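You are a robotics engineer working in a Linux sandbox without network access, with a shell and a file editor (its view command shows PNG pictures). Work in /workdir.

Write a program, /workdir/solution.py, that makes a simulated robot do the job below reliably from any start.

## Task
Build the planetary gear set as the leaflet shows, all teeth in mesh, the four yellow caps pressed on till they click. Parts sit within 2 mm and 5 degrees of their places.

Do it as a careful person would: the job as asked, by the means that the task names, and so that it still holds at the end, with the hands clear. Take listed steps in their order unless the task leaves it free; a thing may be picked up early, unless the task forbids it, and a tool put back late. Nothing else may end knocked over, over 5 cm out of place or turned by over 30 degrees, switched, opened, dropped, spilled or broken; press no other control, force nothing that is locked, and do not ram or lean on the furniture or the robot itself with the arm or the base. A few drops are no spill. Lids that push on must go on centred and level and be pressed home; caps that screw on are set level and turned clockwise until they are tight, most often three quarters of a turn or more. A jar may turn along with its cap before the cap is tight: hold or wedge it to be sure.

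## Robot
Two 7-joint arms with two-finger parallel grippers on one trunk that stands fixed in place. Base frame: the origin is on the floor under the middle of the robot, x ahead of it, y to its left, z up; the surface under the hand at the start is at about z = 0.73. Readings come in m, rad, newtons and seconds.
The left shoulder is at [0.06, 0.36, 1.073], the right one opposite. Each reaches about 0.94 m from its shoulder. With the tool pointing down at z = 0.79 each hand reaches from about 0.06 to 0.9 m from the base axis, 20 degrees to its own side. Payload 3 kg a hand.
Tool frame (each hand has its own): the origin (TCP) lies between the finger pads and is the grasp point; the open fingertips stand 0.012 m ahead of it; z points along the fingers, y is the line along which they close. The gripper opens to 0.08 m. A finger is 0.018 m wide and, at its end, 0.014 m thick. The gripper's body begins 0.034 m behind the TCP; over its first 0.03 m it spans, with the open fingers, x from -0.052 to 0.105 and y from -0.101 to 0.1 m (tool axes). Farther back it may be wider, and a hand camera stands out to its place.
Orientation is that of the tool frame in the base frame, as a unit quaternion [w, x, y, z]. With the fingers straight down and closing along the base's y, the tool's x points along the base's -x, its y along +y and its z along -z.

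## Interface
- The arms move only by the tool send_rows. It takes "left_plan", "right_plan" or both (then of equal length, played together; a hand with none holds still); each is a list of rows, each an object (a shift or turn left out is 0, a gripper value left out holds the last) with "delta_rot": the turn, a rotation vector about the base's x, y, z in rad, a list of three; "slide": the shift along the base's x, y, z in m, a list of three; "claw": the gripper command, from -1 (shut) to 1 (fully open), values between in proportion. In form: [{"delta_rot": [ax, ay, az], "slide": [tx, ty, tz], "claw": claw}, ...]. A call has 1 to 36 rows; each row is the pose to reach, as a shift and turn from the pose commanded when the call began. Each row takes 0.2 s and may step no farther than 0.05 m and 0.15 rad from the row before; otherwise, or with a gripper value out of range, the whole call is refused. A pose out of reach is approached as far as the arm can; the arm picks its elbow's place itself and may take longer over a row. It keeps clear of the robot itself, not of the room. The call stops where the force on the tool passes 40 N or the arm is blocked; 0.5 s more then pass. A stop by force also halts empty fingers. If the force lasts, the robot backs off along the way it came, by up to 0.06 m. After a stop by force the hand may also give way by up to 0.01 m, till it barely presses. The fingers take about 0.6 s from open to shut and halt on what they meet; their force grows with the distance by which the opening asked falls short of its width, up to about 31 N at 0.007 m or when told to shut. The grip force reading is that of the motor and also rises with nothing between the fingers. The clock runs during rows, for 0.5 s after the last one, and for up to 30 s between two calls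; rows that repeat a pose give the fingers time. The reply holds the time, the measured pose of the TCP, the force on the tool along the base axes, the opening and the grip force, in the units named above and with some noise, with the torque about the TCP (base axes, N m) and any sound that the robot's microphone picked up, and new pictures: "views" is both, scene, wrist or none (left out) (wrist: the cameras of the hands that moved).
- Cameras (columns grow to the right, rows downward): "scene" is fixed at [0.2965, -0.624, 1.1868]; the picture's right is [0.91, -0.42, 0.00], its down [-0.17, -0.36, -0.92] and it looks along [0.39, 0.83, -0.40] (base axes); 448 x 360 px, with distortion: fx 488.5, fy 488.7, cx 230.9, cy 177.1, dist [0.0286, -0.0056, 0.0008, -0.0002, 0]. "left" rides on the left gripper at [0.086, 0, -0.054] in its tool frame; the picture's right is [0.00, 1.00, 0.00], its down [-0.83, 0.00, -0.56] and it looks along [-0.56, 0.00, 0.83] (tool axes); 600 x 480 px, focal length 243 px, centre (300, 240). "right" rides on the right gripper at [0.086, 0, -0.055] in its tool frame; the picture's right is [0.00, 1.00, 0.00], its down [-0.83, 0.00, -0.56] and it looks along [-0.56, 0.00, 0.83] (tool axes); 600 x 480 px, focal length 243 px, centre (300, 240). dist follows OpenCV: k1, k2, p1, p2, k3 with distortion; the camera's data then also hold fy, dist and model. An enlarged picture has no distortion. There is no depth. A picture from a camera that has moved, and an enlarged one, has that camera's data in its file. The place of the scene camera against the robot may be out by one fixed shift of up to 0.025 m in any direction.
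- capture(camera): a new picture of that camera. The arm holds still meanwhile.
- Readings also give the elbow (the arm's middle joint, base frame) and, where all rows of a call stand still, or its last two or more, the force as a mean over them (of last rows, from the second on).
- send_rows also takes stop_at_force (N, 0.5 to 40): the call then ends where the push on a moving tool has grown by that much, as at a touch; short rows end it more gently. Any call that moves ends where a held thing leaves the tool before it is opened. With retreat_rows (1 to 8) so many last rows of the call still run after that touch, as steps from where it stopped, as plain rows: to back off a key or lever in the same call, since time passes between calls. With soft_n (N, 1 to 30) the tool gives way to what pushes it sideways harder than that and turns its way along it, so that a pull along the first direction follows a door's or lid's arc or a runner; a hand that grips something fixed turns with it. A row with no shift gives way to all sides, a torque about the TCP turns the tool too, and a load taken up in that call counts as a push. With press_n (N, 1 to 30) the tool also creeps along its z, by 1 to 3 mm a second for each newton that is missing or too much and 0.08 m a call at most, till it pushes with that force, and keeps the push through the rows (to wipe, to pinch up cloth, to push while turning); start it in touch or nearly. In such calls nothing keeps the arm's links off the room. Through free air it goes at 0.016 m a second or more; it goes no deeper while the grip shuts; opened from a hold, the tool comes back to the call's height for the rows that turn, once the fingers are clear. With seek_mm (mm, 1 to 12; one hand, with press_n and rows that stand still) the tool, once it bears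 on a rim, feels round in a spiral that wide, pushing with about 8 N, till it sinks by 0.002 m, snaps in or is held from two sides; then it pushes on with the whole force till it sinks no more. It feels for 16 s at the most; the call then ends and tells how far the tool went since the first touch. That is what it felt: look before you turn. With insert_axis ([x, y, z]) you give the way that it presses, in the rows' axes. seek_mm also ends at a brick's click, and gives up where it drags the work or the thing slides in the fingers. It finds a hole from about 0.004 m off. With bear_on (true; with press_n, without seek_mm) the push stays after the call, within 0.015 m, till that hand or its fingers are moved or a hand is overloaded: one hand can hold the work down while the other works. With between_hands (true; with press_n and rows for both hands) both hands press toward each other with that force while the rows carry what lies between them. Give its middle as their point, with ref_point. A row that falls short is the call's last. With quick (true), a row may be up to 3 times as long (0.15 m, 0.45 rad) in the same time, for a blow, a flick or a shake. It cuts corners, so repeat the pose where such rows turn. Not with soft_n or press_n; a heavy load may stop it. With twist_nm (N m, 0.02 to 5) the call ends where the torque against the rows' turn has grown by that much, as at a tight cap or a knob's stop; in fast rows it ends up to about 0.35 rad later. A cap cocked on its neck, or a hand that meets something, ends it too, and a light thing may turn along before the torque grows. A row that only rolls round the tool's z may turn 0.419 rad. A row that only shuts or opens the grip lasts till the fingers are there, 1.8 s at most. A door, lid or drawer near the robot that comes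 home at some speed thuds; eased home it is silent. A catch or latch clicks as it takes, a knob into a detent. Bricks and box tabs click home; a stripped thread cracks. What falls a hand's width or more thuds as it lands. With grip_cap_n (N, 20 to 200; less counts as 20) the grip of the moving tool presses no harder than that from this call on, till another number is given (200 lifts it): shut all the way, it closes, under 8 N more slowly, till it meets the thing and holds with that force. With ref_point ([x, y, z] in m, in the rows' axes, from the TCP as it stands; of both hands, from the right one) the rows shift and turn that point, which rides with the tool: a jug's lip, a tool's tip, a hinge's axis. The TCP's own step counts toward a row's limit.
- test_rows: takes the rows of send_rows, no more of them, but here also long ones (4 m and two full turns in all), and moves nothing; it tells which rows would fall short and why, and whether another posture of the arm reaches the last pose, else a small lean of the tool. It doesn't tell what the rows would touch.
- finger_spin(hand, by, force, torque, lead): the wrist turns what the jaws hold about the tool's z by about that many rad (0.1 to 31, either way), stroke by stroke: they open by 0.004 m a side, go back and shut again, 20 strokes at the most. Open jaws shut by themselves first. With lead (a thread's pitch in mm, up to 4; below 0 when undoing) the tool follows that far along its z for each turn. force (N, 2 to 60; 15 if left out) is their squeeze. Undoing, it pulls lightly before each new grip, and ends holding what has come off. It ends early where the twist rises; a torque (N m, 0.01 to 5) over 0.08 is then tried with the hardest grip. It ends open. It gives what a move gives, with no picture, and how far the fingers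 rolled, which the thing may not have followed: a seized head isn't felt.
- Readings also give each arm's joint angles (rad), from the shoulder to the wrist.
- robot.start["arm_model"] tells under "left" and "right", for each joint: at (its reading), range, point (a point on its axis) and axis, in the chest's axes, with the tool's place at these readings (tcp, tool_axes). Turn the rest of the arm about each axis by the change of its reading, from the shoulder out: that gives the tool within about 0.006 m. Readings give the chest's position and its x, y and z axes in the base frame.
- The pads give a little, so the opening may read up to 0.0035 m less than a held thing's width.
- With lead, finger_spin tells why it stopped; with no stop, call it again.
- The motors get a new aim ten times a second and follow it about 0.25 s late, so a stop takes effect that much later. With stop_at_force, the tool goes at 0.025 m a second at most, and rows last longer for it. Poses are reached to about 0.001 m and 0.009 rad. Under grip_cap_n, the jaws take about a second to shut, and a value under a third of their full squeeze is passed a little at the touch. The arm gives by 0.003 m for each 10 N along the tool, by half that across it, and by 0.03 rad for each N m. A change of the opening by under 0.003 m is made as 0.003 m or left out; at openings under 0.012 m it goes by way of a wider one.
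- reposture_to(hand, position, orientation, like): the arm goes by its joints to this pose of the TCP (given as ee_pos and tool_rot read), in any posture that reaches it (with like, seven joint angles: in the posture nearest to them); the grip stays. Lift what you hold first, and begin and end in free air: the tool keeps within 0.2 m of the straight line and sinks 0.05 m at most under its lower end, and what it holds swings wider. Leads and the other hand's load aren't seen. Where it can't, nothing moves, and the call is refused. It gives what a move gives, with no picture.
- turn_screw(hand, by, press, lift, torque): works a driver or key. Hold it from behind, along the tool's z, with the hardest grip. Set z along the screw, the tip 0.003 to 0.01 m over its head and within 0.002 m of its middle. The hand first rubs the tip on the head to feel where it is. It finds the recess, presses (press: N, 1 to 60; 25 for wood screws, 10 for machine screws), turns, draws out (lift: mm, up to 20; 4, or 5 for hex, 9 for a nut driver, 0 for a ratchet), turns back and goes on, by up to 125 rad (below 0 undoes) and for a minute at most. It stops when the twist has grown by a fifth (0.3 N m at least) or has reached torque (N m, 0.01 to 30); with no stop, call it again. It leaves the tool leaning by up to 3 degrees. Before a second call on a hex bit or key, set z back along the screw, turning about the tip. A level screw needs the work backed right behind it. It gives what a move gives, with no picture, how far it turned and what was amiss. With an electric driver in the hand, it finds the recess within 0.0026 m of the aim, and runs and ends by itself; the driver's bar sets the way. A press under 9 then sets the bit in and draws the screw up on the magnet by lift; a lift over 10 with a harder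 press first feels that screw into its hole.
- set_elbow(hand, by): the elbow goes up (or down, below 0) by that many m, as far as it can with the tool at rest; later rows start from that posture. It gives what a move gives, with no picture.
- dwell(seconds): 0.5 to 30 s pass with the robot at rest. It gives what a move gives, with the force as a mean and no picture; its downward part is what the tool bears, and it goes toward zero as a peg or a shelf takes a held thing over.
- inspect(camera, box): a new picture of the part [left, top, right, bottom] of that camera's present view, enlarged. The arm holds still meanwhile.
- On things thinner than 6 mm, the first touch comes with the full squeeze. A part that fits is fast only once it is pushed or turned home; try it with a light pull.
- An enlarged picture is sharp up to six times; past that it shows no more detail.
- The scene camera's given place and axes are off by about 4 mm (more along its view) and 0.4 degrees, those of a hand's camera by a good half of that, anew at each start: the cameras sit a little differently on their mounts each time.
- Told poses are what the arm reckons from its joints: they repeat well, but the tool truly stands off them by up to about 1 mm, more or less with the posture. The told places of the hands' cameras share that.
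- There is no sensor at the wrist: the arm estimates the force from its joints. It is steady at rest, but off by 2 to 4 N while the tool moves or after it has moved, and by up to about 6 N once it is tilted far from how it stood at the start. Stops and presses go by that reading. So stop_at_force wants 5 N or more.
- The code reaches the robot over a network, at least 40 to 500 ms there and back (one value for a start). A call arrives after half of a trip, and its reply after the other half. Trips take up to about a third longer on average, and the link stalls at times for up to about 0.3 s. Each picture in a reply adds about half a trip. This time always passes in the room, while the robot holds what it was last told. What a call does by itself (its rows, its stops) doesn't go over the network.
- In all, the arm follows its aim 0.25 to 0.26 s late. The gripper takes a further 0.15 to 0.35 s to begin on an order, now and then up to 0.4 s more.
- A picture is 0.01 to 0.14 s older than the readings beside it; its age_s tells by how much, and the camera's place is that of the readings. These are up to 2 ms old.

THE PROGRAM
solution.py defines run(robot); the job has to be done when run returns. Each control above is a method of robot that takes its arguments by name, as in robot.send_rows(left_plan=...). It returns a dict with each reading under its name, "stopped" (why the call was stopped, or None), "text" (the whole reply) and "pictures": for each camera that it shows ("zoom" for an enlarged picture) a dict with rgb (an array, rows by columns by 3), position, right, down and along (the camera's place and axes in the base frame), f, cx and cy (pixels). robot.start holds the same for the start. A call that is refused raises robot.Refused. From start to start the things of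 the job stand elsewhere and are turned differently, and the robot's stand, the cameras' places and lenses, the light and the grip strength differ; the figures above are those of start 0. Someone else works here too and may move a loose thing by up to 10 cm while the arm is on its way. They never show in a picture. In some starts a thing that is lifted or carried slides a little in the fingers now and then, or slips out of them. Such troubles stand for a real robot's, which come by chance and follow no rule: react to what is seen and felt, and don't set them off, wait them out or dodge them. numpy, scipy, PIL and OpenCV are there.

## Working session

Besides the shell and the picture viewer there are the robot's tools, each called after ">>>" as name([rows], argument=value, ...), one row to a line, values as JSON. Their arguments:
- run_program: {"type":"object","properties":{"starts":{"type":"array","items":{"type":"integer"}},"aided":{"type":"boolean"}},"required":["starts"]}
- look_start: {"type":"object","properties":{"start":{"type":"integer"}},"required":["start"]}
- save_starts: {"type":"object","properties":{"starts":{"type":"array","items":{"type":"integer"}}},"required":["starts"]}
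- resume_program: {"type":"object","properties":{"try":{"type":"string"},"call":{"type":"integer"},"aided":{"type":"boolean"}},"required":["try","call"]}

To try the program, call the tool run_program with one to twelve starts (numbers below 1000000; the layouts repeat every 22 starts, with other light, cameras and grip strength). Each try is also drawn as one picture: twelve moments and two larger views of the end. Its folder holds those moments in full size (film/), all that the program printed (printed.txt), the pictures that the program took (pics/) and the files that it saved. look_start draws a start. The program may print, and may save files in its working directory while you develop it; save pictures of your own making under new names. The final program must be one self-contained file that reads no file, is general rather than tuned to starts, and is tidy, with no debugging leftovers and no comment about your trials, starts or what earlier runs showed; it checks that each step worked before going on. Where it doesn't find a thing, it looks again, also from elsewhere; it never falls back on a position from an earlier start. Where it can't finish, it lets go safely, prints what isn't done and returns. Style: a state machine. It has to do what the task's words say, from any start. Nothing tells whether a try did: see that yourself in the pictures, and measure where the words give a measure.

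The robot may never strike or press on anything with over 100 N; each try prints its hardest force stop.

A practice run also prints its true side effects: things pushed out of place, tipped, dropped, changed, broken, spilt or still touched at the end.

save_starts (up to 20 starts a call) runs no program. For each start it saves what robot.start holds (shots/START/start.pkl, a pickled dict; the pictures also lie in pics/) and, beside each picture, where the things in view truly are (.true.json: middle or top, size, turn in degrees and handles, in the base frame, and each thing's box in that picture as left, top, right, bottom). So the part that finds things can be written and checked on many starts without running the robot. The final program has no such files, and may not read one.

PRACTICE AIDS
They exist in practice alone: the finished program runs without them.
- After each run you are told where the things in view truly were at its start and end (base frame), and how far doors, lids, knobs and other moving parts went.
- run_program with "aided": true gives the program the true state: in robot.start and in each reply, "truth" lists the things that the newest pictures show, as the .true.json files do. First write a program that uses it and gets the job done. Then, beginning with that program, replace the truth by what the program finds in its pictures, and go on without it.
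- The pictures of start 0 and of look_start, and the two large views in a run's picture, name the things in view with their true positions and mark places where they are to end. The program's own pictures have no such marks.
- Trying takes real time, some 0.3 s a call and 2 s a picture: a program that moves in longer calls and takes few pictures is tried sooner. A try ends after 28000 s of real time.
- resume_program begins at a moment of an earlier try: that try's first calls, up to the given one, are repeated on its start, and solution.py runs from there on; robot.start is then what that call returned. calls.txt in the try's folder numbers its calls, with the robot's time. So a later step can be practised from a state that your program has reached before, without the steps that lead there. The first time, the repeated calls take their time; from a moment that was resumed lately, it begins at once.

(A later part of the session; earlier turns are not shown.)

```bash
            self.bench.loose.remove(part)
            return self.locate
        self.doubts, self.last_seen = 0, part.middle
        self.bench.loose.remove(part)
        arm.move(goal.shifted(way_in(goal.R) * 20 * MM), pace=0.01)
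        reply = arm.move(goal, pace=3 * MM, stop_at_force=10)
        if reply['stopped'] and np.linalg.norm(arm.pose.p - goal.p) > 3 * MM:
            raise Trouble('the fingers met something on their way to the %s' % kind.name)
        arm.set_gap(0)
        if not -3.6 * MM < arm.gap - grasp.hold.width < 2 * MM:
            raise Trouble('the fingers did not close on the %s as planned' % kind.name)
        self.hold_at(arm.pose.inv() @ part.pose)
        arm.rise(np.clip(15 * MM - relief.over(arm.pose(arm.load), 8 * MM).min(), 20 * MM, 60 * MM))
        self.check_grip()
        if not self.fit_held(arm.look(kind.middle(arm.pose @ self.held), kind.size + 6 * MM)):
            return self.set_down
        return self.carry if grasp.direct else self.set_down

    def set_down(self):
        """Puts the held part on the bare table, as upright as the hand can, for a better grasp."""
        arm, relief = self.arm, self.bench.relief()
        options = parking_options(arm.side, self.kind, self.held, self.grasp.hold.widest, self.bench.free_spot(), relief)
        option = self.go_to_first(options, relief, lambda o: [o.tool.shifted(UP * (o.rise + 15 * MM)), o.tool])
        if option is None:
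            raise GiveUp('there is no room to put the %s down' % self.kind.name)
        self.check_grip()
        self.fit_held(arm.look(self.kind.middle(arm.pose @ self.held), self.kind.size + 6 * MM))
        above = (arm.pose @ self.held)(self.kind.outline)[:, 2].min() - TABLE
        log('   park tilt %.0f rise %.1f above %.1f' % (deg((arm.pose @ self.held).tilt), option.rise * 1e3, above * 1e3))  #dev
        arm.move(arm.pose.shifted(-UP * (above - option.rise)), pace=2 * MM, stop_at_force=10)
        self.let_go(option.gap)
        arm.rise(0.04)
        return self.locate

    def carry(self):
        """Brings the held part over its seat."""
        arm, kind, relief = self.arm, self.kind, self.bench.relief()
        options = seating_options(arm.side, kind, self.held, self.grasp.hold.width, self.bench.seat(kind, self.pin), relief)
        lift = CARRIER.height + 5 * MM - kind.seat
        self.seating = self.go_to_first(options, relief, lambda o: [o.tool.shifted(UP * lift), o.tool])
        return self.line_up if self.seating else self.set_down

    def seated_tool(self):
        """The tool's pose when the held part is on its seat, turned about the seat's axis as was planned."""
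        seat = self.bench.seat(self.kind, self.pin)
        spin = rotvec(seat.R.T @ self.seating.tool.R @ self.held.R)[2]
        if self.kind is PLATE:
            spin -= wrap(spin, np.pi / 2)
        return seat @ Pose(R=turn(UP * spin)) @ self.held.inv()

    def line_up(self):
        """Sees part and carrier in one picture, and trims the hand till the part hangs true over its pin."""
        arm, kind = self.arm, self.kind
        for _ in range(5):
            self.check_grip()
            view = arm.look(kind.middle(arm.pose @ self.held) - UP * 15 * MM, max(kind.size + 10 * MM, 45 * MM))
            if not self.fit_held(view):
                return self.set_down
            if not self.fit_carrier(view, Part(kind, arm.pose @ self.held)):
                return self.refind_carrier
            part, seat = arm.pose @ self.held, self.bench.seat(kind, self.pin)
            if np.arccos(self.held.axis @ (self.seating.tool.inv() @ seat).axis.clip(-1, 1)) > rad(8):
                return self.carry
            hover = kind.entry + 4 * MM - kind.seat
            off = part.p - seat.p - UP * hover
            log('   off', off * 1e3, 'tilt %.1f' % deg(part.tilt))  #dev
            if np.linalg.norm(off[:2]) < 0.25 * MM and abs(off[2]) < 2 * MM and part.tilt < rad(1):
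                break
            goal = self.seated_tool().shifted(UP * hover)
            arm.move(Pose([*goal.p[:2], max(goal.p[2], arm.pose.p[2] - MM)], goal.R), goal, pace=6 * MM)
        return self.insert

    def above_seat(self):
        return (self.arm.pose @ self.held).p[2] - self.bench.seat(self.kind, self.pin).p[2]

    def insert(self):
        """Lowers the part onto its seat, and lets go once it is there or well on its pin."""
        arm, kind, rise = self.arm, self.kind, self.seating.rise
        end = 2 * MM if kind is CAP else rise
        arm.move(arm.pose.shifted(-UP * (self.above_seat() - end)), pace=2.5 * MM, stop_at_force=10)
        self.check_grip()
        log('   above seat %.1f' % (self.above_seat() * 1e3), ((arm.pose @ self.held).p - self.bench.seat(kind, self.pin).p) * 1e3)  #dev
        if self.above_seat() > kind.entry - kind.seat - 2 * MM:
            arm.rise(6 * MM)
            self.tries += 1
            return self.line_up if self.tries % 4 else self.set_down
        if kind is CAP:
            self.clicked = 'snap' in arm.move(*[arm.pose] * 10, press_n=30, insert_axis=[0, 0, -1])['text']
        elif self.above_seat() > rise + 1.5 * MM and kind in (PLANET, RING):
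            seat = self.bench.seat(kind, self.pin).p
            turns = [arm.pose.turned(UP * kind.period * share, seat) for share in (0.3, -0.3, 0)]
            arm.move(*turns, pace=3 * MM, press_n=6, insert_axis=[0, 0, -1])
            log('   above seat %.1f' % (self.above_seat() * 1e3))  #dev
        self.let_go(self.seating.gap)
        arm.move(arm.pose.shifted(UP * 8 * MM), arm.pose.shifted(UP * (CARRIER.height + 25 * MM - kind.seat)), pace=8 * MM)
        return self.check

    def check(self):
        """Looks whether the part sits on its seat."""
        arm, kind, bench = self.arm, self.kind, self.bench
        eyes = []
        for look in range(2):
            seat = bench.seat(kind, self.pin)
            if look and not self.go_and_face(kind.middle(seat), 0.14, arm.side, pitches=(0, 10, 20), angles=(38,), avoid=eyes):
                break
            view = arm.look(kind.middle(seat), max(kind.size + 10 * MM, 45 * MM))
            eyes.append(view.camera.p)
            self.fit_carrier(view, Part(kind, seat))
            height = self.height_over_seat(view, kind, self.pin)
            if height is not None and height < 1.2 * MM and (kind is not CAP or self.clicked):
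                bench.seats.append((kind, self.pin))
                print('The %s is in place.' % kind.name)
                return self.choose
        if height is not None and kind is CAP:
            return self.press
        self.last_seen = kind.middle(seat) + UP * (height or 0)
        return self.locate

    def press(self):
        """Presses the cap home with the shut fingertips."""
        arm, bench = self.arm, self.bench
        self.tries += 1
        if self.tries > self.TRIES_PER_SEAT:
            raise GiveUp('a cap did not click')
        held = Pose([0, 0, 12 * MM + CAP.height], DOWN)
        relief = bench.relief()
        options = seating_options(arm.side, CAP, held, 0, bench.seat(CAP, self.pin), relief)
        arm.set_gap(0)
        if self.go_to_first(options, relief, lambda o: [o.tool.shifted(UP * 15 * MM), o.tool]):
            arm.move(arm.pose.shifted(-UP * 17 * MM), pace=2 * MM, stop_at_force=10)
            arm.move(*[arm.pose] * 12, press_n=30, insert_axis=[0, 0, -1])
            self.clicked = True
            arm.rise(0.04)
        return self.check

    def locate(self):
        """Finds out how the part lies, where it was last seen."""
        self.part = self.examine(self.last_seen, [self.kind], 20 * MM)
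        if self.part is None or any(np.linalg.norm(self.part.middle - other.middle) < 6 * MM
                                    for other in self.bench.parts()[1:] if other.kind is self.kind):
            self.doubts = 0
            return self.search
        self.bench.add_loose(self.part)
        return self.choose

    def search(self):
        """Looks for a missing part: round where it was last seen, then all over the table."""
        bench = self.bench
        near = [] if self.last_seen is None else [np.array([*self.last_seen[:2], TABLE])]
        for points in (near, self.tiles([0.6, 0.82]), self.tiles([0.42, 0.7, 0.9])):
            views = self.wide_views(points)
            if views:
                self.take_stock(views)
                bench.map_clutter(views)
            if self.kind not in bench.missing():
                break
        if not any(part.kind is self.kind for part in bench.loose):
            raise GiveUp('a %s is missing' % self.kind.name)
        return self.choose

    def refind_carrier(self):
        self.tries += 1
        if self.tries > self.TRIES_PER_SEAT:
            raise GiveUp('the carrier cannot be made out')
        self.arm.rise(0.04)
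        if self.go_and_face(self.bench.carrier.pose.p, 0.3, self.arm.side):
            self.find_carrier([self.arm.look_wide()])
        return self.carry

    def recover(self):
        """Gets the hand clear after trouble, and goes on from what is then found."""
        arm = self.arm
        self.tries += 1
        if self.kind is None or self.tries > self.TRIES_PER_SEAT:
            raise GiveUp('too much went wrong')
        if self.held is not None and arm.gap > self.grasp.hold.width / 2:
            arm.rise(0.03)
            return self.set_down
        if self.held is not None:
            self.last_seen = np.array([*arm.pose.p[:2], TABLE + 12 * MM])
            self.hold_at(None)
        elif self.grasp:
            arm.set_gap(max(self.grasp.gap, arm.gap + 4 * MM))
        arm.rise(0.04, way_in(arm.pose.R))
        return self.locate if self.kind in self.bench.missing() and self.last_seen is not None else self.choose

    def finish(self):
        self.go_to_rest()
        print('The gear set is built.')

    def stop_safely(self):
        """Puts down what is held and takes the hand out of the way."""
        arm = self.arm
        if self.held is not None:
            try:
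                self.set_down()
            except (GiveUp, Trouble):
                arm.move(arm.pose.shifted(-UP * 0.15), pace=4 * MM, stop_at_force=10)
                self.let_go(arm.gap + 10 * MM)
        arm.rise(0.05)
        if self.bench.carrier:
            self.go_to_rest()


E
cat > src/90_main.py <<'E'
def run(robot):
    robot = dev_robot(robot)  #dev
    job = Job(robot)
    try:
        job.run(dev_start(job) or job.look_around)  #dev
        return  #dev
        job.run(job.look_around)
    except (GiveUp, robot.Refused) as reason:
        seats = [kind for kind, _ in job.bench.seats]
        undone = ['%d x %s' % (kind.count - seats.count(kind), kind.name)
                  for kind in LEAFLET_ORDER if seats.count(kind) < kind.count]
        print('Not finished: %s. Not in place: %s.' % (reason, ', '.join(undone)))
        job.stop_safely()
    finally: dev_end()  #dev
E
cat > dev/devhead.py <<'E'
import pickle, time, os, builtins
np.set_printoptions(precision=2, suppress=True, linewidth=220)
LOGF = open('log.txt', 'w'); VIEWS = []; T0 = time.time(); DEV = {'n': 0, 't': 0}
def log(*a): builtins.print(*a, file=LOGF, flush=True)
def print(*a):
    log('PRINT', *a)
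    if not str(a[0]).endswith('is in place.'): builtins.print(*[str(x)[:110] for x in a])
class dev_robot:
    def __init__(s, r): s.r = r; s.start = r.start; s.Refused = r.Refused; DEV['robot'] = s
    def __getattr__(s, k):
        def f(**a):
            DEV['n'] += 1; r = getattr(s.r, k)(**a); DEV['t'] = r.get('time_s', DEV['t']); return r
        return f
def log_move(arm, goal, st, opt):
    h = arm.side
    extra = [l[:150] for l in st['text'].split('\n') if not any(l.startswith(x) for x in ('time_s', 'left_', 'right_', 'chest', 'left joints', 'right joints', 'stopped'))]
    log(' #%d %s t%.0f' % (DEV['n'], h[0], st['time_s']), 'p', (arm.pose.p * 1e3).round(1), 'e', ((arm.pose.p - goal.p) * 1e3).round(1), '%.1f' % deg(np.linalg.norm(rotvec(arm.pose.R @ goal.R.T))), 'F', st[h + '_ft_force'], 'gap %.1f' % (arm.gap * 1e3), ','.join(opt), 'STOP ' + st['stopped'][:130] if st['stopped'] else '', extra or '')
def log_view(arm, v):
    v.index = len(VIEWS)
    VIEWS.append(dict(call=DEV['n'], side=arm.side, f=v.f, centre=v.centre, told=(v.told.p, v.told.R), corr=(arm.correction.p, arm.correction.R), tc=arm.table_chroma, tool=(arm.pose.p, arm.pose.R), gap=arm.gap, fits=[]))
def log_fit(v, kind, pose, ms, tag):
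    log('   v%d' % v.index, kind.name, 'q %.2f n %d' % (quality(ms), sum(len(m.weight) for m in ms)), 'at', (kind.middle(pose) * 1e3).round(1), 'tilt %.1f' % deg(pose.tilt), tag)
    VIEWS[v.index]['fits'].append(dict(kind=kind.name, pose=(pose.p, pose.R), tag=tag, q=quality(ms), pixels=ms[0].pixels.astype(np.float32), weight=ms[0].weight.astype(np.float16)))
def log_state(job, state):
    log('==', state.__name__, job.kind and job.kind.name, job.pin, 'call', DEV['n'], 't', DEV['t'], 'rt %.0f' % (time.time() - T0))
    if state.__name__ in ('choose', 'locate', 'search'):
        b = job.bench; P = lambda p: (p.p, p.R)
        pickle.dump(dict(carrier=P(b.carrier.pose), seats=[(k.name, p) for k, p in b.seats], loose=[(p.kind.name, P(p.pose)) for p in b.loose], posts=b.posts, clutter=np.packbits(b.clutter), side=job.arm.side, state=state.__name__, last_seen=job.last_seen,
                         arms={s: dict(pose=P(a.pose), gap=a.gap, mount=P(a.mount), corr=P(a.correction), tc=a.table_chroma, f=a.f) for s, a in job.arms.items()}), __import__('gzip').open('state%04d.pkl.gz' % DEV['n'], 'wb'))
        dev_end()
def log_bench(b):
    np.savez_compressed('bench.npz', ground=b.ground, top=b.top, bare=b.bare)
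    log('stock', [(p.kind.name[:5], (p.middle * 1e3).round().astype(int).tolist(), round(deg(p.pose.tilt))) for p in b.loose], 'missing', [k.name for k in b.missing()])
def log_plan(job):
    g = job.grasp
    log('   plan', g.side, 'cost %.1f' % g.cost, 'direct', g.direct, 'tilt %.0f' % deg(job.part.pose.tilt), 'pitch %.0f' % deg(g.hold.pitch), 'held', g.hold.pose.p * 1e3, 'lean %.0f roll %.0f twist %.0f gap %.1f' % (-deg(np.arcsin(g.tool.R[2, 0])), deg(np.arcsin(g.tool.R[2, 1])), deg(wrist_turn(g.side, g.tool.p, g.tool.R)), g.gap * 1e3))
def dev_end(): pickle.dump(VIEWS, open('views.pkl', 'wb'))
def dev_start(job): return None


E
cat > build.py <<'E'
import glob,sys,re
final='final' in sys.argv
parts=[]
for f in sorted(glob.glob('/workdir/src/*.py')):
    if f.endswith('90_main.py') and not final: parts.append(open('/workdir/dev/devhead.py').read())
    s=open(f).read()
    if final: s=''.join(l for l in s.splitlines(True) if not l.rstrip().endswith('#dev'))
    parts.append(s.rstrip('\n')+'\n\n\n')
open('/workdir/solution.py','w').write(''.join(parts).rstrip('\n')+'\n')
compile(open('/workdir/solution.py').read(),'solution.py','exec')
E
python3 - <<'E'
s=open('/workdir/src/70_job.py').read()
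s=s.replace("            bench.carrier.pose = guess.turned(UP * -wrap(guess.yaw - former, np.pi / 2), guess.p)\n","")
open('/workdir/src/70_job.py','w').write(s)
s=open('/workdir/dev/t5.py').read()
s=s.replace("P=plans_for(part,B.seat(k,pin),B)","P=plans_for(part,B.seat(k,pin),B.relief(part))").replace("if g.seating: line+=' seat tw%d rise%.0f'%(deg(wrist_turn(g.side,g.seating.tool.p,g.seating.tool.R)),g.seating.rise*1e3); break","if g.direct: break").replace("2*g.hold.band.half","g.hold.widest")
open('/workdir/dev/t5.py','w').write(s)
E
python3 build.py && python3 -m pyflakes solution.py 2>/dev/null; cd dev && time python3 t5.py
```

```text
005_start0
  planet t0 | r c3.9 ph5 lean5 roll0 tw0 park res0 rise0 | l c0.5 ph0 lean0 roll0 tw0 1.3s
  cap t0 | r c3.1 ph15 lean15 roll0 tw0 1.2s
005_start1
  cap t179 | r c8.7 ph150 lean30 roll0 tw69 park res120 rise3 | r c4.1 ph70 lean20 roll0 tw-1 park res24 rise1 | r c1.2 ph0 lean0 roll0 tw0 0.9s
005_start5
  bush t37 | r c4.1 ph25 lean-12 roll0 tw9 park res0 rise0 | r c0.3 ph0 lean0 roll0 tw0 0.5s
  bush t102 | r c9.2 ph105 lean3 roll0 tw62 park res90 rise0 | l c7.0 ph55 lean-48 roll0 tw77 park res30 rise2 | r c0.3 ph0 lean0 roll0 tw0 0.4s
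005_start7
  planet t30 | r c3.4 ph15 lean-16 roll0 tw-11 0.6s
  cap t90 | r c4.6 ph60 lean30 roll0 tw63 park res25 rise1 | r c1.1 ph0 lean0 roll0 tw0 0.4s
  cap t179 | r c9.3 ph155 lean25 roll0 tw70 park res105 rise0 | r c4.2 ph70 lean20 roll0 tw74 park res24 rise1 | l c1.1 ph0 lean0 roll0 tw0 0.5s
006_start10
  bush t103 | r c6.3 ph70 lean33 roll0 tw54 park res25 rise3 | r c0.3 ph0 lean0 roll0 tw0 0.5s
  bush t102 | r c6.7 ph75 lean28 roll0 tw90 park res24 rise3 | r c0.3 ph0 lean0 roll0 tw0 0.4s
006_start11
  bush t34 | r c4.3 ph45 lean11 roll0 tw-22 park res14 rise0 | l c0.3 ph0 lean0 roll0 tw0 0.4s
  cap t179 | r c8.7 ph150 lean30 roll0 tw50 park res115 rise1 | l c4.1 ph70 lean20 roll0 tw43 park res25 rise1 | l c1.1 ph0 lean0 roll0 tw0 1.2s
006_start13
  planet t27 | r c3.6 ph30 lean3 roll-5 tw-33 park res19 rise0 | r c0.5 ph0 lean0 roll0 tw0 0.9s
  cap t179 | r c8.7 ph150 lean30 roll0 tw-50 park res115 rise1 | r c4.1 ph70 lean20 roll0 tw-38 park res24 rise1 | r c1.1 ph0 lean0 roll0 tw0 0.8s
006_start14
006_start17
  bush t102 | r c6.8 ph75 lean28 roll0 tw88 park res24 rise2 | r c0.3 ph0 lean0 roll0 tw0 0.4s
  planet t26 | r c4.0 ph35 lean8 roll0 tw-12 park res14 rise0 | r c0.4 ph0 lean0 roll0 tw0 0.5s
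  cap t179 | r c10.4 ph165 lean15 roll0 tw9 park res165 rise0 | r c8.6 ph150 lean30 roll0 tw0 park res115 rise1 | r c4.2 ph70 lean20 roll0 tw56 park res24 rise1 | l c1.1 ph0 lean0 roll0 tw0 0.5s
006_start18
  bush t102 | r c6.6 ph75 lean27 roll0 tw79 park res24 rise3 | r c0.3 ph0 lean0 roll0 tw0 0.5s
  bush t34 | r c4.3 ph45 lean10 roll0 tw-18 park res15 rise0 | l c0.4 ph0 lean0 roll0 tw0 0.4s
  planet t29 | l c4.1 ph40 lean11 roll0 tw22 park res19 rise0 | r c0.4 ph0 lean0 roll0 tw0 0.5s
006_start4
  sun ge t26 | l c3.8 ph40 lean14 roll0 tw7 park res9 rise0 | l c0.0 ph0 lean0 roll0 tw0 0.8s
  planet t36 | r c4.3 ph45 lean9 roll0 tw-11 park res14 rise0 | r c0.5 ph0 lean0 roll0 tw0 0.4s
  cap t90 | r c8.9 ph90 lean20 roll0 tw16 park res90 rise0 | l c4.1 ph70 lean20 roll0 tw-8 park res25 rise1 | l c1.2 ph0 lean0 roll0 tw0 0.3s
  pilot  t32 | l c4.3 ph35 lean3 roll0 tw1 park res14 rise0 | l c0.6 ph0 lean0 roll0 tw0 0.4s
006_start6
  sun ge t19 | l c3.9 ph45 lean26 roll0 tw-7 park res14 rise0 | l c0.0 ph0 lean0 roll0 tw0 0.5s
  bush t32 | r c3.9 ph5 lean28 roll0 tw83 park res0 rise0 | l c0.4 ph0 lean0 roll0 tw0 0.8s
  planet t20 | l c3.7 ph15 lean-1 roll-13 tw75 0.4s
  planet t19 | r c3.7 ph20 lean-1 roll3 tw70 park res14 rise0 | l c0.4 ph0 lean0 roll0 tw0 1.7s
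  planet t32 | r c5.3 ph60 lean-29 roll-11 tw176 park res14 rise0 | l c0.4 ph0 lean0 roll0 tw0 0.3s
real	3m26.467s
user	6m42.174s
sys	0m1.432s
```

```bash
cd /workdir && ls && wc -l src/*.py dev/*.py && cat build.py && cat dev/devhead.py
```

```text
build.py
dev
pics
runs
shots
solution.py
src
start0
summ.py
    96 src/10_core.py
   103 src/20_shape.py
   108 src/25_parts.py
    68 src/27_kinds.py
    88 src/30_view.py
   144 src/35_fit.py
   234 src/40_chart.py
    70 src/50_hand.py
   192 src/55_plan.py
   127 src/60_arm.py
   504 src/70_job.py
    14 src/90_main.py
    38 dev/base.py
     8 dev/data.py
    40 dev/devhead.py
   137 dev/exp1.py
    37 dev/exp2.py
    84 dev/exphead.py
     9 dev/g1.py
    67 dev/g2.py
    11 dev/g3.py
    36 dev/g4.py
    67 dev/geo.py
    20 dev/lib.py
     7 dev/mont.py
    13 dev/t1.py
    35 dev/t2.py
    19 dev/t3.py
    32 dev/t4.py
    22 dev/t5.py
    26 dev/t6.py
    10 dev/t_cal.py
    24 dev/t_search.py
     7 dev/v1.py
  2497 total
import glob,sys,re
final='final' in sys.argv
parts=[]
for f in sorted(glob.glob('/workdir/src/*.py')):
    if f.endswith('90_main.py') and not final: parts.append(open('/workdir/dev/devhead.py').read())
    s=open(f).read()
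    if final: s=''.join(l for l in s.splitlines(True) if not l.rstrip().endswith('#dev'))
    parts.append(s.rstrip('\n')+'\n\n\n')
open('/workdir/solution.py','w').write(''.join(parts).rstrip('\n')+'\n')
compile(open('/workdir/solution.py').read(),'solution.py','exec')
import pickle, time, os, builtins
np.set_printoptions(precision=2, suppress=True, linewidth=220)
LOGF = open('log.txt', 'w'); VIEWS = []; T0 = time.time(); DEV = {'n': 0, 't': 0}
def log(*a): builtins.print(*a, file=LOGF, flush=True)
def print(*a):
    log('PRINT', *a)
    if not str(a[0]).endswith('is in place.'): builtins.print(*[str(x)[:110] for x in a])
class dev_robot:
    def __init__(s, r): s.r = r; s.start = r.start; s.Refused = r.Refused; DEV['robot'] = s
    def __getattr__(s, k):
        def f(**a):
            DEV['n'] += 1; r = getattr(s.r, k)(**a); DEV['t'] = r.get('time_s', DEV['t']); return r
        return f
def log_move(arm, goal, st, opt):
    h = arm.side
    extra = [l[:150] for l in st['text'].split('\n') if not any(l.startswith(x) for x in ('time_s', 'left_', 'right_', 'chest', 'left joints', 'right joints', 'stopped'))]
    log(' #%d %s t%.0f' % (DEV['n'], h[0], st['time_s']), 'p', (arm.pose.p * 1e3).round(1), 'e', ((arm.pose.p - goal.p) * 1e3).round(1), '%.1f' % deg(np.linalg.norm(rotvec(arm.pose.R @ goal.R.T))), 'F', st[h + '_ft_force'], 'gap %.1f' % (arm.gap * 1e3), ','.join(opt), 'STOP ' + st['stopped'][:130] if st['stopped'] else '', extra or '')
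def log_view(arm, v):
    v.index = len(VIEWS)
    VIEWS.append(dict(call=DEV['n'], side=arm.side, f=v.f, centre=v.centre, told=(v.told.p, v.told.R), corr=(arm.correction.p, arm.correction.R), tc=arm.table_chroma, tool=(arm.pose.p, arm.pose.R), gap=arm.gap, fits=[]))
def log_fit(v, kind, pose, ms, tag):
    log('   v%d' % v.index, kind.name, 'q %.2f n %d' % (quality(ms), sum(len(m.weight) for m in ms)), 'at', (kind.middle(pose) * 1e3).round(1), 'tilt %.1f' % deg(pose.tilt), tag)
    VIEWS[v.index]['fits'].append(dict(kind=kind.name, pose=(pose.p, pose.R), tag=tag, q=quality(ms), pixels=ms[0].pixels.astype(np.float32), weight=ms[0].weight.astype(np.float16)))
def log_state(job, state):
    log('==', state.__name__, job.kind and job.kind.name, job.pin, 'call', DEV['n'], 't', DEV['t'], 'rt %.0f' % (time.time() - T0))
    if state.__name__ in ('choose', 'locate', 'search'):
        b = job.bench; P = lambda p: (p.p, p.R)
        pickle.dump(dict(carrier=P(b.carrier.pose), seats=[(k.name, p) for k, p in b.seats], loose=[(p.kind.name, P(p.pose)) for p in b.loose], posts=b.posts, clutter=np.packbits(b.clutter), side=job.arm.side, state=state.__name__, last_seen=job.last_seen,
                         arms={s: dict(pose=P(a.pose), gap=a.gap, mount=P(a.mount), corr=P(a.correction), tc=a.table_chroma, f=a.f) for s, a in job.arms.items()}), __import__('gzip').open('state%04d.pkl.gz' % DEV['n'], 'wb'))
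        dev_end()
def log_bench(b):
    np.savez_compressed('bench.npz', ground=b.ground, top=b.top, bare=b.bare)
    log('stock', [(p.kind.name[:5], (p.middle * 1e3).round().astype(int).tolist(), round(deg(p.pose.tilt))) for p in b.loose], 'missing', [k.name for k in b.missing()])
def log_plan(job):
    g = job.grasp
    log('   plan', g.side, 'cost %.1f' % g.cost, 'direct', g.direct, 'tilt %.0f' % deg(job.part.pose.tilt), 'pitch %.0f' % deg(g.hold.pitch), 'held', g.hold.pose.p * 1e3, 'lean %.0f roll %.0f twist %.0f gap %.1f' % (-deg(np.arcsin(g.tool.R[2, 0])), deg(np.arcsin(g.tool.R[2, 1])), deg(wrist_turn(g.side, g.tool.p, g.tool.R)), g.gap * 1e3))
def dev_end(): pickle.dump(VIEWS, open('views.pkl', 'wb'))
def dev_start(job): return None
```

```bash
cd /workdir && cat src/10_core.py src/20_shape.py src/25_parts.py src/27_kinds.py
```

```text
import dataclasses
import functools

import cv2
import numpy as np
from scipy.spatial import ConvexHull
from scipy.spatial.transform import Rotation

MM = 1e-3
UP = np.array([0.0, 0.0, 1.0])
DOWN = np.diag([-1.0, 1.0, -1.0])   # the tool with its fingers straight down
TABLE = 0.73
BOARD = TABLE + 9 * MM
rad, deg = np.radians, np.degrees


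# ---------------------------------------------------------------- frames

def unit(v):
    v = np.asarray(v, float)
    return v / np.maximum(np.linalg.norm(v, axis=-1, keepdims=True), 1e-12)


def turn(rotvec):
    return Rotation.from_rotvec(np.asarray(rotvec, float)).as_matrix()


def rotvec(matrix):
    return Rotation.from_matrix(matrix).as_rotvec()


def turn_between(a, b):
    """The shortest turn, as a rotation vector, that takes direction a to b."""
    axis = np.cross(a, b)
    if np.linalg.norm(axis) < 1e-9:
        return np.zeros(3) if np.dot(a, b) > 0 else np.pi * unit(np.cross(a, [0.6, 0.8, 0.1]))
    return unit(axis) * np.arctan2(np.linalg.norm(axis), np.dot(a, b))


def heading(angle):
    return np.array([np.cos(angle), np.sin(angle), 0.0])


def span(a, b, step):
    """Values from a to b, both included, at most a step apart."""
    return np.linspace(a, b, 1 + int(np.ceil(abs(b - a) / step - 1e-9)))


def lattice(*axes):
    """Every combination of the values on the axes, one to a row."""
    return np.stack(np.meshgrid(*axes, indexing='ij'), axis=-1).reshape(-1, len(axes)).astype(float)


def wrap(angle, period=2 * np.pi):
    return (angle + period / 2) % period - period / 2


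class Pose:
    """A rigid placement: p is the origin, the columns of R are the axes."""

    def __init__(self, p=(0, 0, 0), R=None):
        self.p = np.array(p, float)
        self.R = np.eye(3) if R is None else np.array(R, float)

    def __matmul__(self, other):
        return Pose(self.p + self.R @ other.p, self.R @ other.R)

    def __call__(self, points):
        return np.asarray(points, float) @ self.R.T + self.p

    def inv(self):
        return Pose(-self.R.T @ self.p, self.R.T)

    def local(self, points):
        return (np.asarray(points, float) - self.p) @ self.R

    def shifted(self, by):
        return Pose(self.p + by, self.R)

    def turned(self, by, about):
        R = turn(by)
        return Pose(about + R @ (self.p - about), R @ self.R)

    @property
    def axis(self):
        return self.R[:, 2]

    @property
    def tilt(self):
        return float(np.arccos(np.clip(self.R[2, 2], -1, 1)))

    @property
    def yaw(self):
        return float(np.arctan2(self.R[1, 0], self.R[0, 0]))


# ---------------------------------------------------------------- shapes of the parts

class Shape:
    """Edges and solid of a part. It is built in mm, z along its axis from its foot, and kept in m."""

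    SPACING = 1.6

    def __init__(self):
        self.edge = np.zeros((0, 4, 3))   # point, tangent and the normals of the two faces that meet
        self.fine = np.zeros(0, bool)     # edges that depend on the turn about the axis
        self.tubes = np.zeros((0, 6))     # the solid: x, y, z0, z1, inner and outer radius
        self.walls = np.zeros((0, 5))     # round walls that give an outline: x, y, z0, z1, radius
        self.flats = np.zeros((0, 3))     # points on faces that belong to no tube

    def add_edges(self, points, tangents, n1, n2, fine):
        rows = np.stack(np.broadcast_arrays(np.asarray(points) * MM, unit(tangents), unit(n1), unit(n2)), axis=1)
        self.edge = np.concatenate([self.edge, rows])
        self.fine = np.concatenate([self.fine, np.full(len(rows), fine)])

    def line(self, a, b, n1, n2, count=None):
        a, b = np.array(a, float), np.array(b, float)
        count = count or max(1, round(np.linalg.norm(b - a) / self.SPACING))
        self.add_edges(a + np.outer((np.arange(count) + 0.5) / count, b - a), b - a, n1, n2, True)

    def lathe(self, profile, at=(0, 0), count=40, arc=(0, 2 * np.pi), fine=False):
        """A circle for each inner corner of a (radius, z) profile that has the solid to its left."""
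        profile = np.array(profile, float)
        step = unit(np.diff(profile, axis=0))
        angle = arc[0] + (np.arange(count) + 0.5) / count * (arc[1] - arc[0])
        out = np.column_stack([np.cos(angle), np.sin(angle), 0 * angle])
        for (r, z), a, b in zip(profile[1:-1], step[:-1], step[1:]):
            self.add_edges(out * r + [at[0], at[1], z], np.cross(UP, out),
                           out * a[1] - UP * a[0], out * b[1] - UP * b[0], fine)

    def tube(self, z0, z1, inner, outer, at=(0, 0), wall=True):
        self.tubes = np.vstack([self.tubes, np.array([*at, z0, z1, inner, outer]) * MM])
        if wall:
            self.walls = np.vstack([self.walls, np.array([*at, z0, z1, outer]) * MM])

    def teeth(self, count, root, tip, z0, z1, widths, roof):
        """Teeth with roof-shaped ends; widths are the half widths at the root, the middle and the tip."""
        radii = (root, (root + tip) / 2, tip)
        for angle in np.arange(count) * 2 * np.pi / count:
            e, s = heading(angle), heading(angle + np.pi / 2)
            out = e * np.sign(tip - root)
            for side in (s, -s):
                flank = [e * r + side * w for r, w in zip(radii, widths)]
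                for a, b in zip(flank[:-1], flank[1:]):
                    self.line(a + UP * (z1 - roof), b + UP * (z1 - roof), side, side + UP, 1)
                self.line(flank[2] + UP * (z0 + roof), flank[2] + UP * (z1 - roof), out, side + 0.6 * out, 3)
            self.line(e * root + UP * z1, e * tip + UP * z1, UP + s, UP - s, 2)
            middle = e * (0.6 * root + 0.4 * tip)
            self.tube(z0 + roof / 2, z1 - roof / 2, 0, 1.25 * widths[0], middle[:2], wall=False)

    def surface(self):
        """Points about a millimetre apart all over the solid."""
        points = [self.flats]
        for x, y, z0, z1, inner, outer in self.tubes:
            ends = [(r, z) for r in span(inner, outer, MM) for z in (z0, z1)]
            for r, z in ends + [(outer, z) for z in span(z0, z1, MM)]:
                angle = np.linspace(0, 2 * np.pi, 4 + int(2 * np.pi * r / MM))
                points.append(np.column_stack([x + r * np.cos(angle), y + r * np.sin(angle), z + 0 * angle]))
        return np.concatenate(points)

    def hides(self, points, eye):
        """Which of the points are hidden from the eye by the solid; all in the shape's frame."""
        x, y, z0, z1, inner, outer = self.tubes.T
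        margin = 0.25 * MM
        ray = eye - points
        dz = np.where(np.abs(ray[:, 2:]) < 1e-9, 1e-9, ray[:, 2:])
        ta, tb = (z0 + margin - points[:, 2:]) / dz, (z1 - margin - points[:, 2:]) / dz
        lo, hi = np.maximum(np.minimum(ta, tb), 0), np.minimum(np.maximum(ta, tb), 1)
        ox, oy = points[:, :1] - x, points[:, 1:2] - y
        a = ray[:, :1] ** 2 + ray[:, 1:2] ** 2 + 1e-12
        b, c = ox * ray[:, :1] + oy * ray[:, 1:2], ox ** 2 + oy ** 2

        def radius2(t):
            return (a * t + 2 * b) * t + c

        near = radius2(np.minimum(np.maximum(-b / a, lo), hi))
        far = np.maximum(radius2(lo), radius2(hi))
        return ((lo < hi) & (near < (outer - margin) ** 2) & (far > (inner + margin) ** 2)).any(axis=1)

    def seen_edges(self, eye, fine=True, every=1):
        """Points and tangents of the edges and outlines that show from the eye (the shape's frame)."""
        edge = (self.edge if fine else self.edge[~self.fine])[::every]
        ray = unit(eye - edge[:, 0])
        facing = np.einsum('nkj,nj->nk', edge[:, 2:], ray).max(axis=1) > 0.05
        points, tangents = [edge[facing, 0]], [edge[facing, 1]]
        for x, y, z0, z1, r in self.walls:
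            distance = np.hypot(eye[0] - x, eye[1] - y)
            if distance > 1.05 * r:
                count = max(1, round((z1 - z0) / (0.6 * every * self.SPACING * MM)))
                z = z0 + (np.arange(count) + 0.5) / count * (z1 - z0)
                for side in (-1, 1):
                    angle = np.arctan2(eye[1] - y, eye[0] - x) + side * np.arccos(r / distance)
                    points.append(np.outer(z, UP) + heading(angle) * r + [x, y, 0])
                    tangents.append(np.tile(UP, (count, 1)))
        points, tangents = np.concatenate(points), np.concatenate(tangents)
        keep = ~self.hides(points, eye) & (np.abs(np.sum(tangents * unit(eye - points), axis=1)) < 0.96)
        return points[keep], tangents[keep]


def bored_profile(outside, bore, bevel):
    """A closed profile: the outside from foot to top, then down a bevelled bore."""
    height = outside[-1][1]
    inside = [(bore + bevel, height), (bore, height - bevel), (bore, bevel), (bore + bevel, 0)]
    return inside[-1:] + outside + inside + outside[:1]


def disc_profile(radius, z0, z1, bevel=0.42):
    return [(radius - bevel, z0), (radius, z0 + bevel), (radius, z1 - bevel), (radius - bevel, z1)]


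def hub_profile(radius, z0, z1, bevel=0.42):
    return [(radius, z0), (radius, z1 - bevel), (radius - bevel, z1)]


def thrust_shape():
    s = Shape()
    s.lathe(bored_profile(disc_profile(13, 0, 4), 6.15, 0.65))
    s.tube(0, 4, 6.15, 13)
    return s


def bearing_shape():
    s = Shape()
    s.lathe(bored_profile(disc_profile(15.95, 0, 10), 6.15, 0.65))
    s.lathe([(15, 10), (13.45, 10), (13.05, 9.6), (8.95, 9.6), (8.55, 10), (7, 10)])
    s.lathe([(7, 0), (8.55, 0), (8.95, 0.4), (13.05, 0.4), (13.45, 0), (15, 0)])
    s.tube(0, 10, 6.15, 15.95)
    return s


def sun_shape():
    s = Shape()
    s.lathe(bored_profile(disc_profile(13.75, 0, 14) + hub_profile(11, 14, 31), 6.15, 0.65))
    s.tube(0, 14, 6.15, 13.75, wall=False)
    s.tube(13.4, 31, 6.15, 11)
    s.teeth(16, 13.75, 17.6, 0, 14, (1.6, 1.3, 0.55), 1.9)
    return s


def bush_shape():
    s = Shape()
    s.lathe(bored_profile(disc_profile(9.52, 0, 4.1) + hub_profile(6.22, 4.1, 18.55), 4.12, 0.45), count=30)
    s.tube(0, 4.1, 4.12, 9.52)
    s.tube(3.5, 18.55, 4.12, 6.22)
    return s


def planet_shape():
    s = Shape()
    s.lathe(bored_profile(disc_profile(11.75, 0, 14), 6.3, 0.8))
    s.tube(0, 14, 6.3, 11.75, wall=False)
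    s.teeth(14, 11.75, 15.6, 0, 14, (1.5, 1.35, 0.55), 1.8)
    return s


def ring_shape():
    s = Shape()
    s.lathe([(46.7, 0), (52, 0), (52, 16.7), (52, 29.4), (51.65, 29.75), (48.5, 29.75), (48.15, 29.4),
             (48.15, 16.3), (46.7, 16.3), (46.7, 0)], count=90)
    s.tube(0, 16.3, 46.7, 52)
    s.tube(15.7, 29.75, 48.15, 52)
    s.teeth(44, 46.7, 42.5, 0, 18, (1.8, 1.2, 0.7), 1.7)
    return s


def plate_shape():
    s = Shape()
    s.lathe([(16.5, 0), (16.5, 15), (11.9, 15), (11.3, 14.4), (11.3, 0), (16.5, 0)])
    s.tube(0, 15, 11.3, 16.5)
    for angle in np.arange(4) * np.pi / 2:
        e, side = heading(angle), heading(angle + np.pi / 2)
        s.lathe([(8.5, 4.8), (4.35, 4.8), (4.35, 0), (8.5, 0)], 30 * e[:2], 16, fine=True)
        s.lathe([(0, 0), (8.5, 0), (8.5, 4.8), (0, 4.8)], 30 * e[:2], 14,
                (angle - np.pi / 2, angle + np.pi / 2), fine=True)
        s.tube(0, 4.8, 4.35, 8.5, 30 * e[:2], wall=False)
        s.tube(0, 4.8, 0, 8.5, 19 * e[:2], wall=False)
        for n in (side, -side):
            s.line(14 * e + 8.5 * n + 4.8 * UP, 30 * e + 8.5 * n + 4.8 * UP, UP, n)
            s.line(14 * e + 8.5 * n, 30 * e + 8.5 * n, -UP, n)
    return s


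def cap_shape():
    s = Shape()
    s.lathe([(4.12, 8), (4.12, 0.63), (4.75, 0), (7.15, 0), (7.5, 0.35), (7.5, 8.25), (7.5, 11), (6.3, 13), (0, 13)],
            count=30)
    s.tube(0, 11, 4.12, 7.5)
    s.tube(8, 13, 0, 6.3, wall=False)
    return s


def carrier_shape():
    s = Shape()
    s.lathe([(54.85, 24), (54.85, 31.5), (54.35, 32), (0, 32)], count=100)
    s.tube(24, 32, 0, 54.85)
    pins = [((0, 0), 6, 80, 1.5, 2.25)] + [(30 * heading(k * np.pi / 2)[:2], 3.95, 63, 1, 1.5) for k in range(4)]
    for k, (at, r, top, inset, drop) in enumerate(pins):
        s.lathe([(9, 32), (r, 32), (r, top - drop), (r - inset, top), (0, top)], at, 20, fine=k > 0)
        s.tube(31.4, top - drop, 0, r, at)
        s.tube(top - drop - 1, top, 0, r - inset, at, wall=False)
    corners = np.array([(74.7, 64.7, 15.4), (-74.7, 64.7, 15.4), (-74.7, -64.7, 15.4), (74.7, -64.7, 15.4)])
    for a, b in zip(corners, np.roll(corners, -1, axis=0)):
        s.line(a, b, UP, np.cross(b - a, UP), 30)
    s.flats = lattice(span(-75, 75, 1), span(-65, 65, 1), [15.4]) * MM
    return s


class Band:
    """A stretch of a part's wall that the pads can hold: half its width, its ends and how far off the axis."""

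    def __init__(self, half, low, high, offset=0.0, cost=0.0):
        self.half, self.low, self.high, self.offset = np.array([half, low, high, offset]) * MM
        self.cost = cost


class Kind:
    """What is known of one sort of part. Lengths are given in mm and kept in m."""

    def __init__(self, name, shape, colour, radius, height, seat=0, entry=0, bands=(), count=1, period=0.0, phases=1,
                 two_sided=False, max_tilt=180):
        self.name, self.shape, self.colour, self.bands, self.count = name, shape, colour, bands, count
        self.radius, self.height = radius * MM, height * MM
        self.seat = seat * MM             # height of its foot over the table when it is in place
        self.entry = entry * MM           # height of the top of what it is threaded on
        self.period = period              # turn about the axis after which it looks the same; 0: any
        self.phases = phases              # how many turns within a period a search tries
        self.two_sided = two_sided        # either end may be up
        self.max_tilt = rad(90 if two_sided else max_tilt)
        self.size = np.hypot(self.radius, self.height / 2)
        self.surface = shape.surface()
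        self.outline = self.surface[ConvexHull(self.surface).vertices]

    def middle(self, pose):
        return pose.p + pose.axis * self.height / 2

    def with_middle(self, point, R):
        return Pose(point - R[:, 2] * self.height / 2, R)

    def end_for_end(self, pose):
        return self.with_middle(self.middle(pose), pose.R * [1, -1, -1])

    def righted(self, pose):
        """The same placement, described with the axis upward where either end will do."""
        return self.end_for_end(pose) if self.two_sided and pose.axis[2] < 0 else pose


CARRIER = Kind('carrier', carrier_shape(), 'blue', 55, 80, period=np.pi)
THRUST = Kind('thrust ring', thrust_shape(), 'brass', 13, 4, 32, 80, [Band(13, 0, 4)], two_sided=True)
SUN = Kind('sun gear', sun_shape(), 'grey', 17.6, 31, 36, 80, [Band(11, 14, 30.5), Band(17.6, 0, 14, cost=1)],
           period=np.pi / 8)
BUSH = Kind('bush', bush_shape(), 'copper', 9.52, 18.55, 32, 63, [Band(6.22, 4.1, 18.1), Band(9.52, 0, 4.1, cost=2)],
            count=4)
PLANET = Kind('planet gear', planet_shape(), 'grey', 15.6, 14, 36, 63, [Band(15.6, 1.5, 12.5)], count=4,
              period=np.pi / 7, phases=4, two_sided=True)
RING = Kind('ring gear', ring_shape(), 'grey', 52, 29.75, 32, 63,
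            [Band(1.93, 18, 29.5, 50.07), Band(1.93, 18, 29.5, -50.07)], period=np.pi / 22, max_tilt=30)
PLATE = Kind('carrier plate', plate_shape(), 'red', 38.5, 15, 50, 67, [Band(16.5, 4.8, 15)],
             period=np.pi / 2, phases=12, max_tilt=35)
CAP = Kind('cap', cap_shape(), 'yellow', 7.5, 13, 55.5, 63, [Band(7.5, 0.4, 11)], count=4)
BEARING = Kind('pilot bearing', bearing_shape(), 'grey', 16, 10, 67, 80, [Band(15.95, 0.4, 9.6)], two_sided=True)
LEAFLET_ORDER = (THRUST, SUN, BUSH, PLANET, RING, PLATE, CAP, BEARING)


class Part:
    def __init__(self, kind, pose):
        self.kind, self.pose = kind, kind.righted(pose)

    @property
    def middle(self):
        return self.kind.middle(self.pose)

    def hides(self, points, view):
        return self.kind.shape.hides(self.pose.local(points), self.pose.local(view.camera.p))
```

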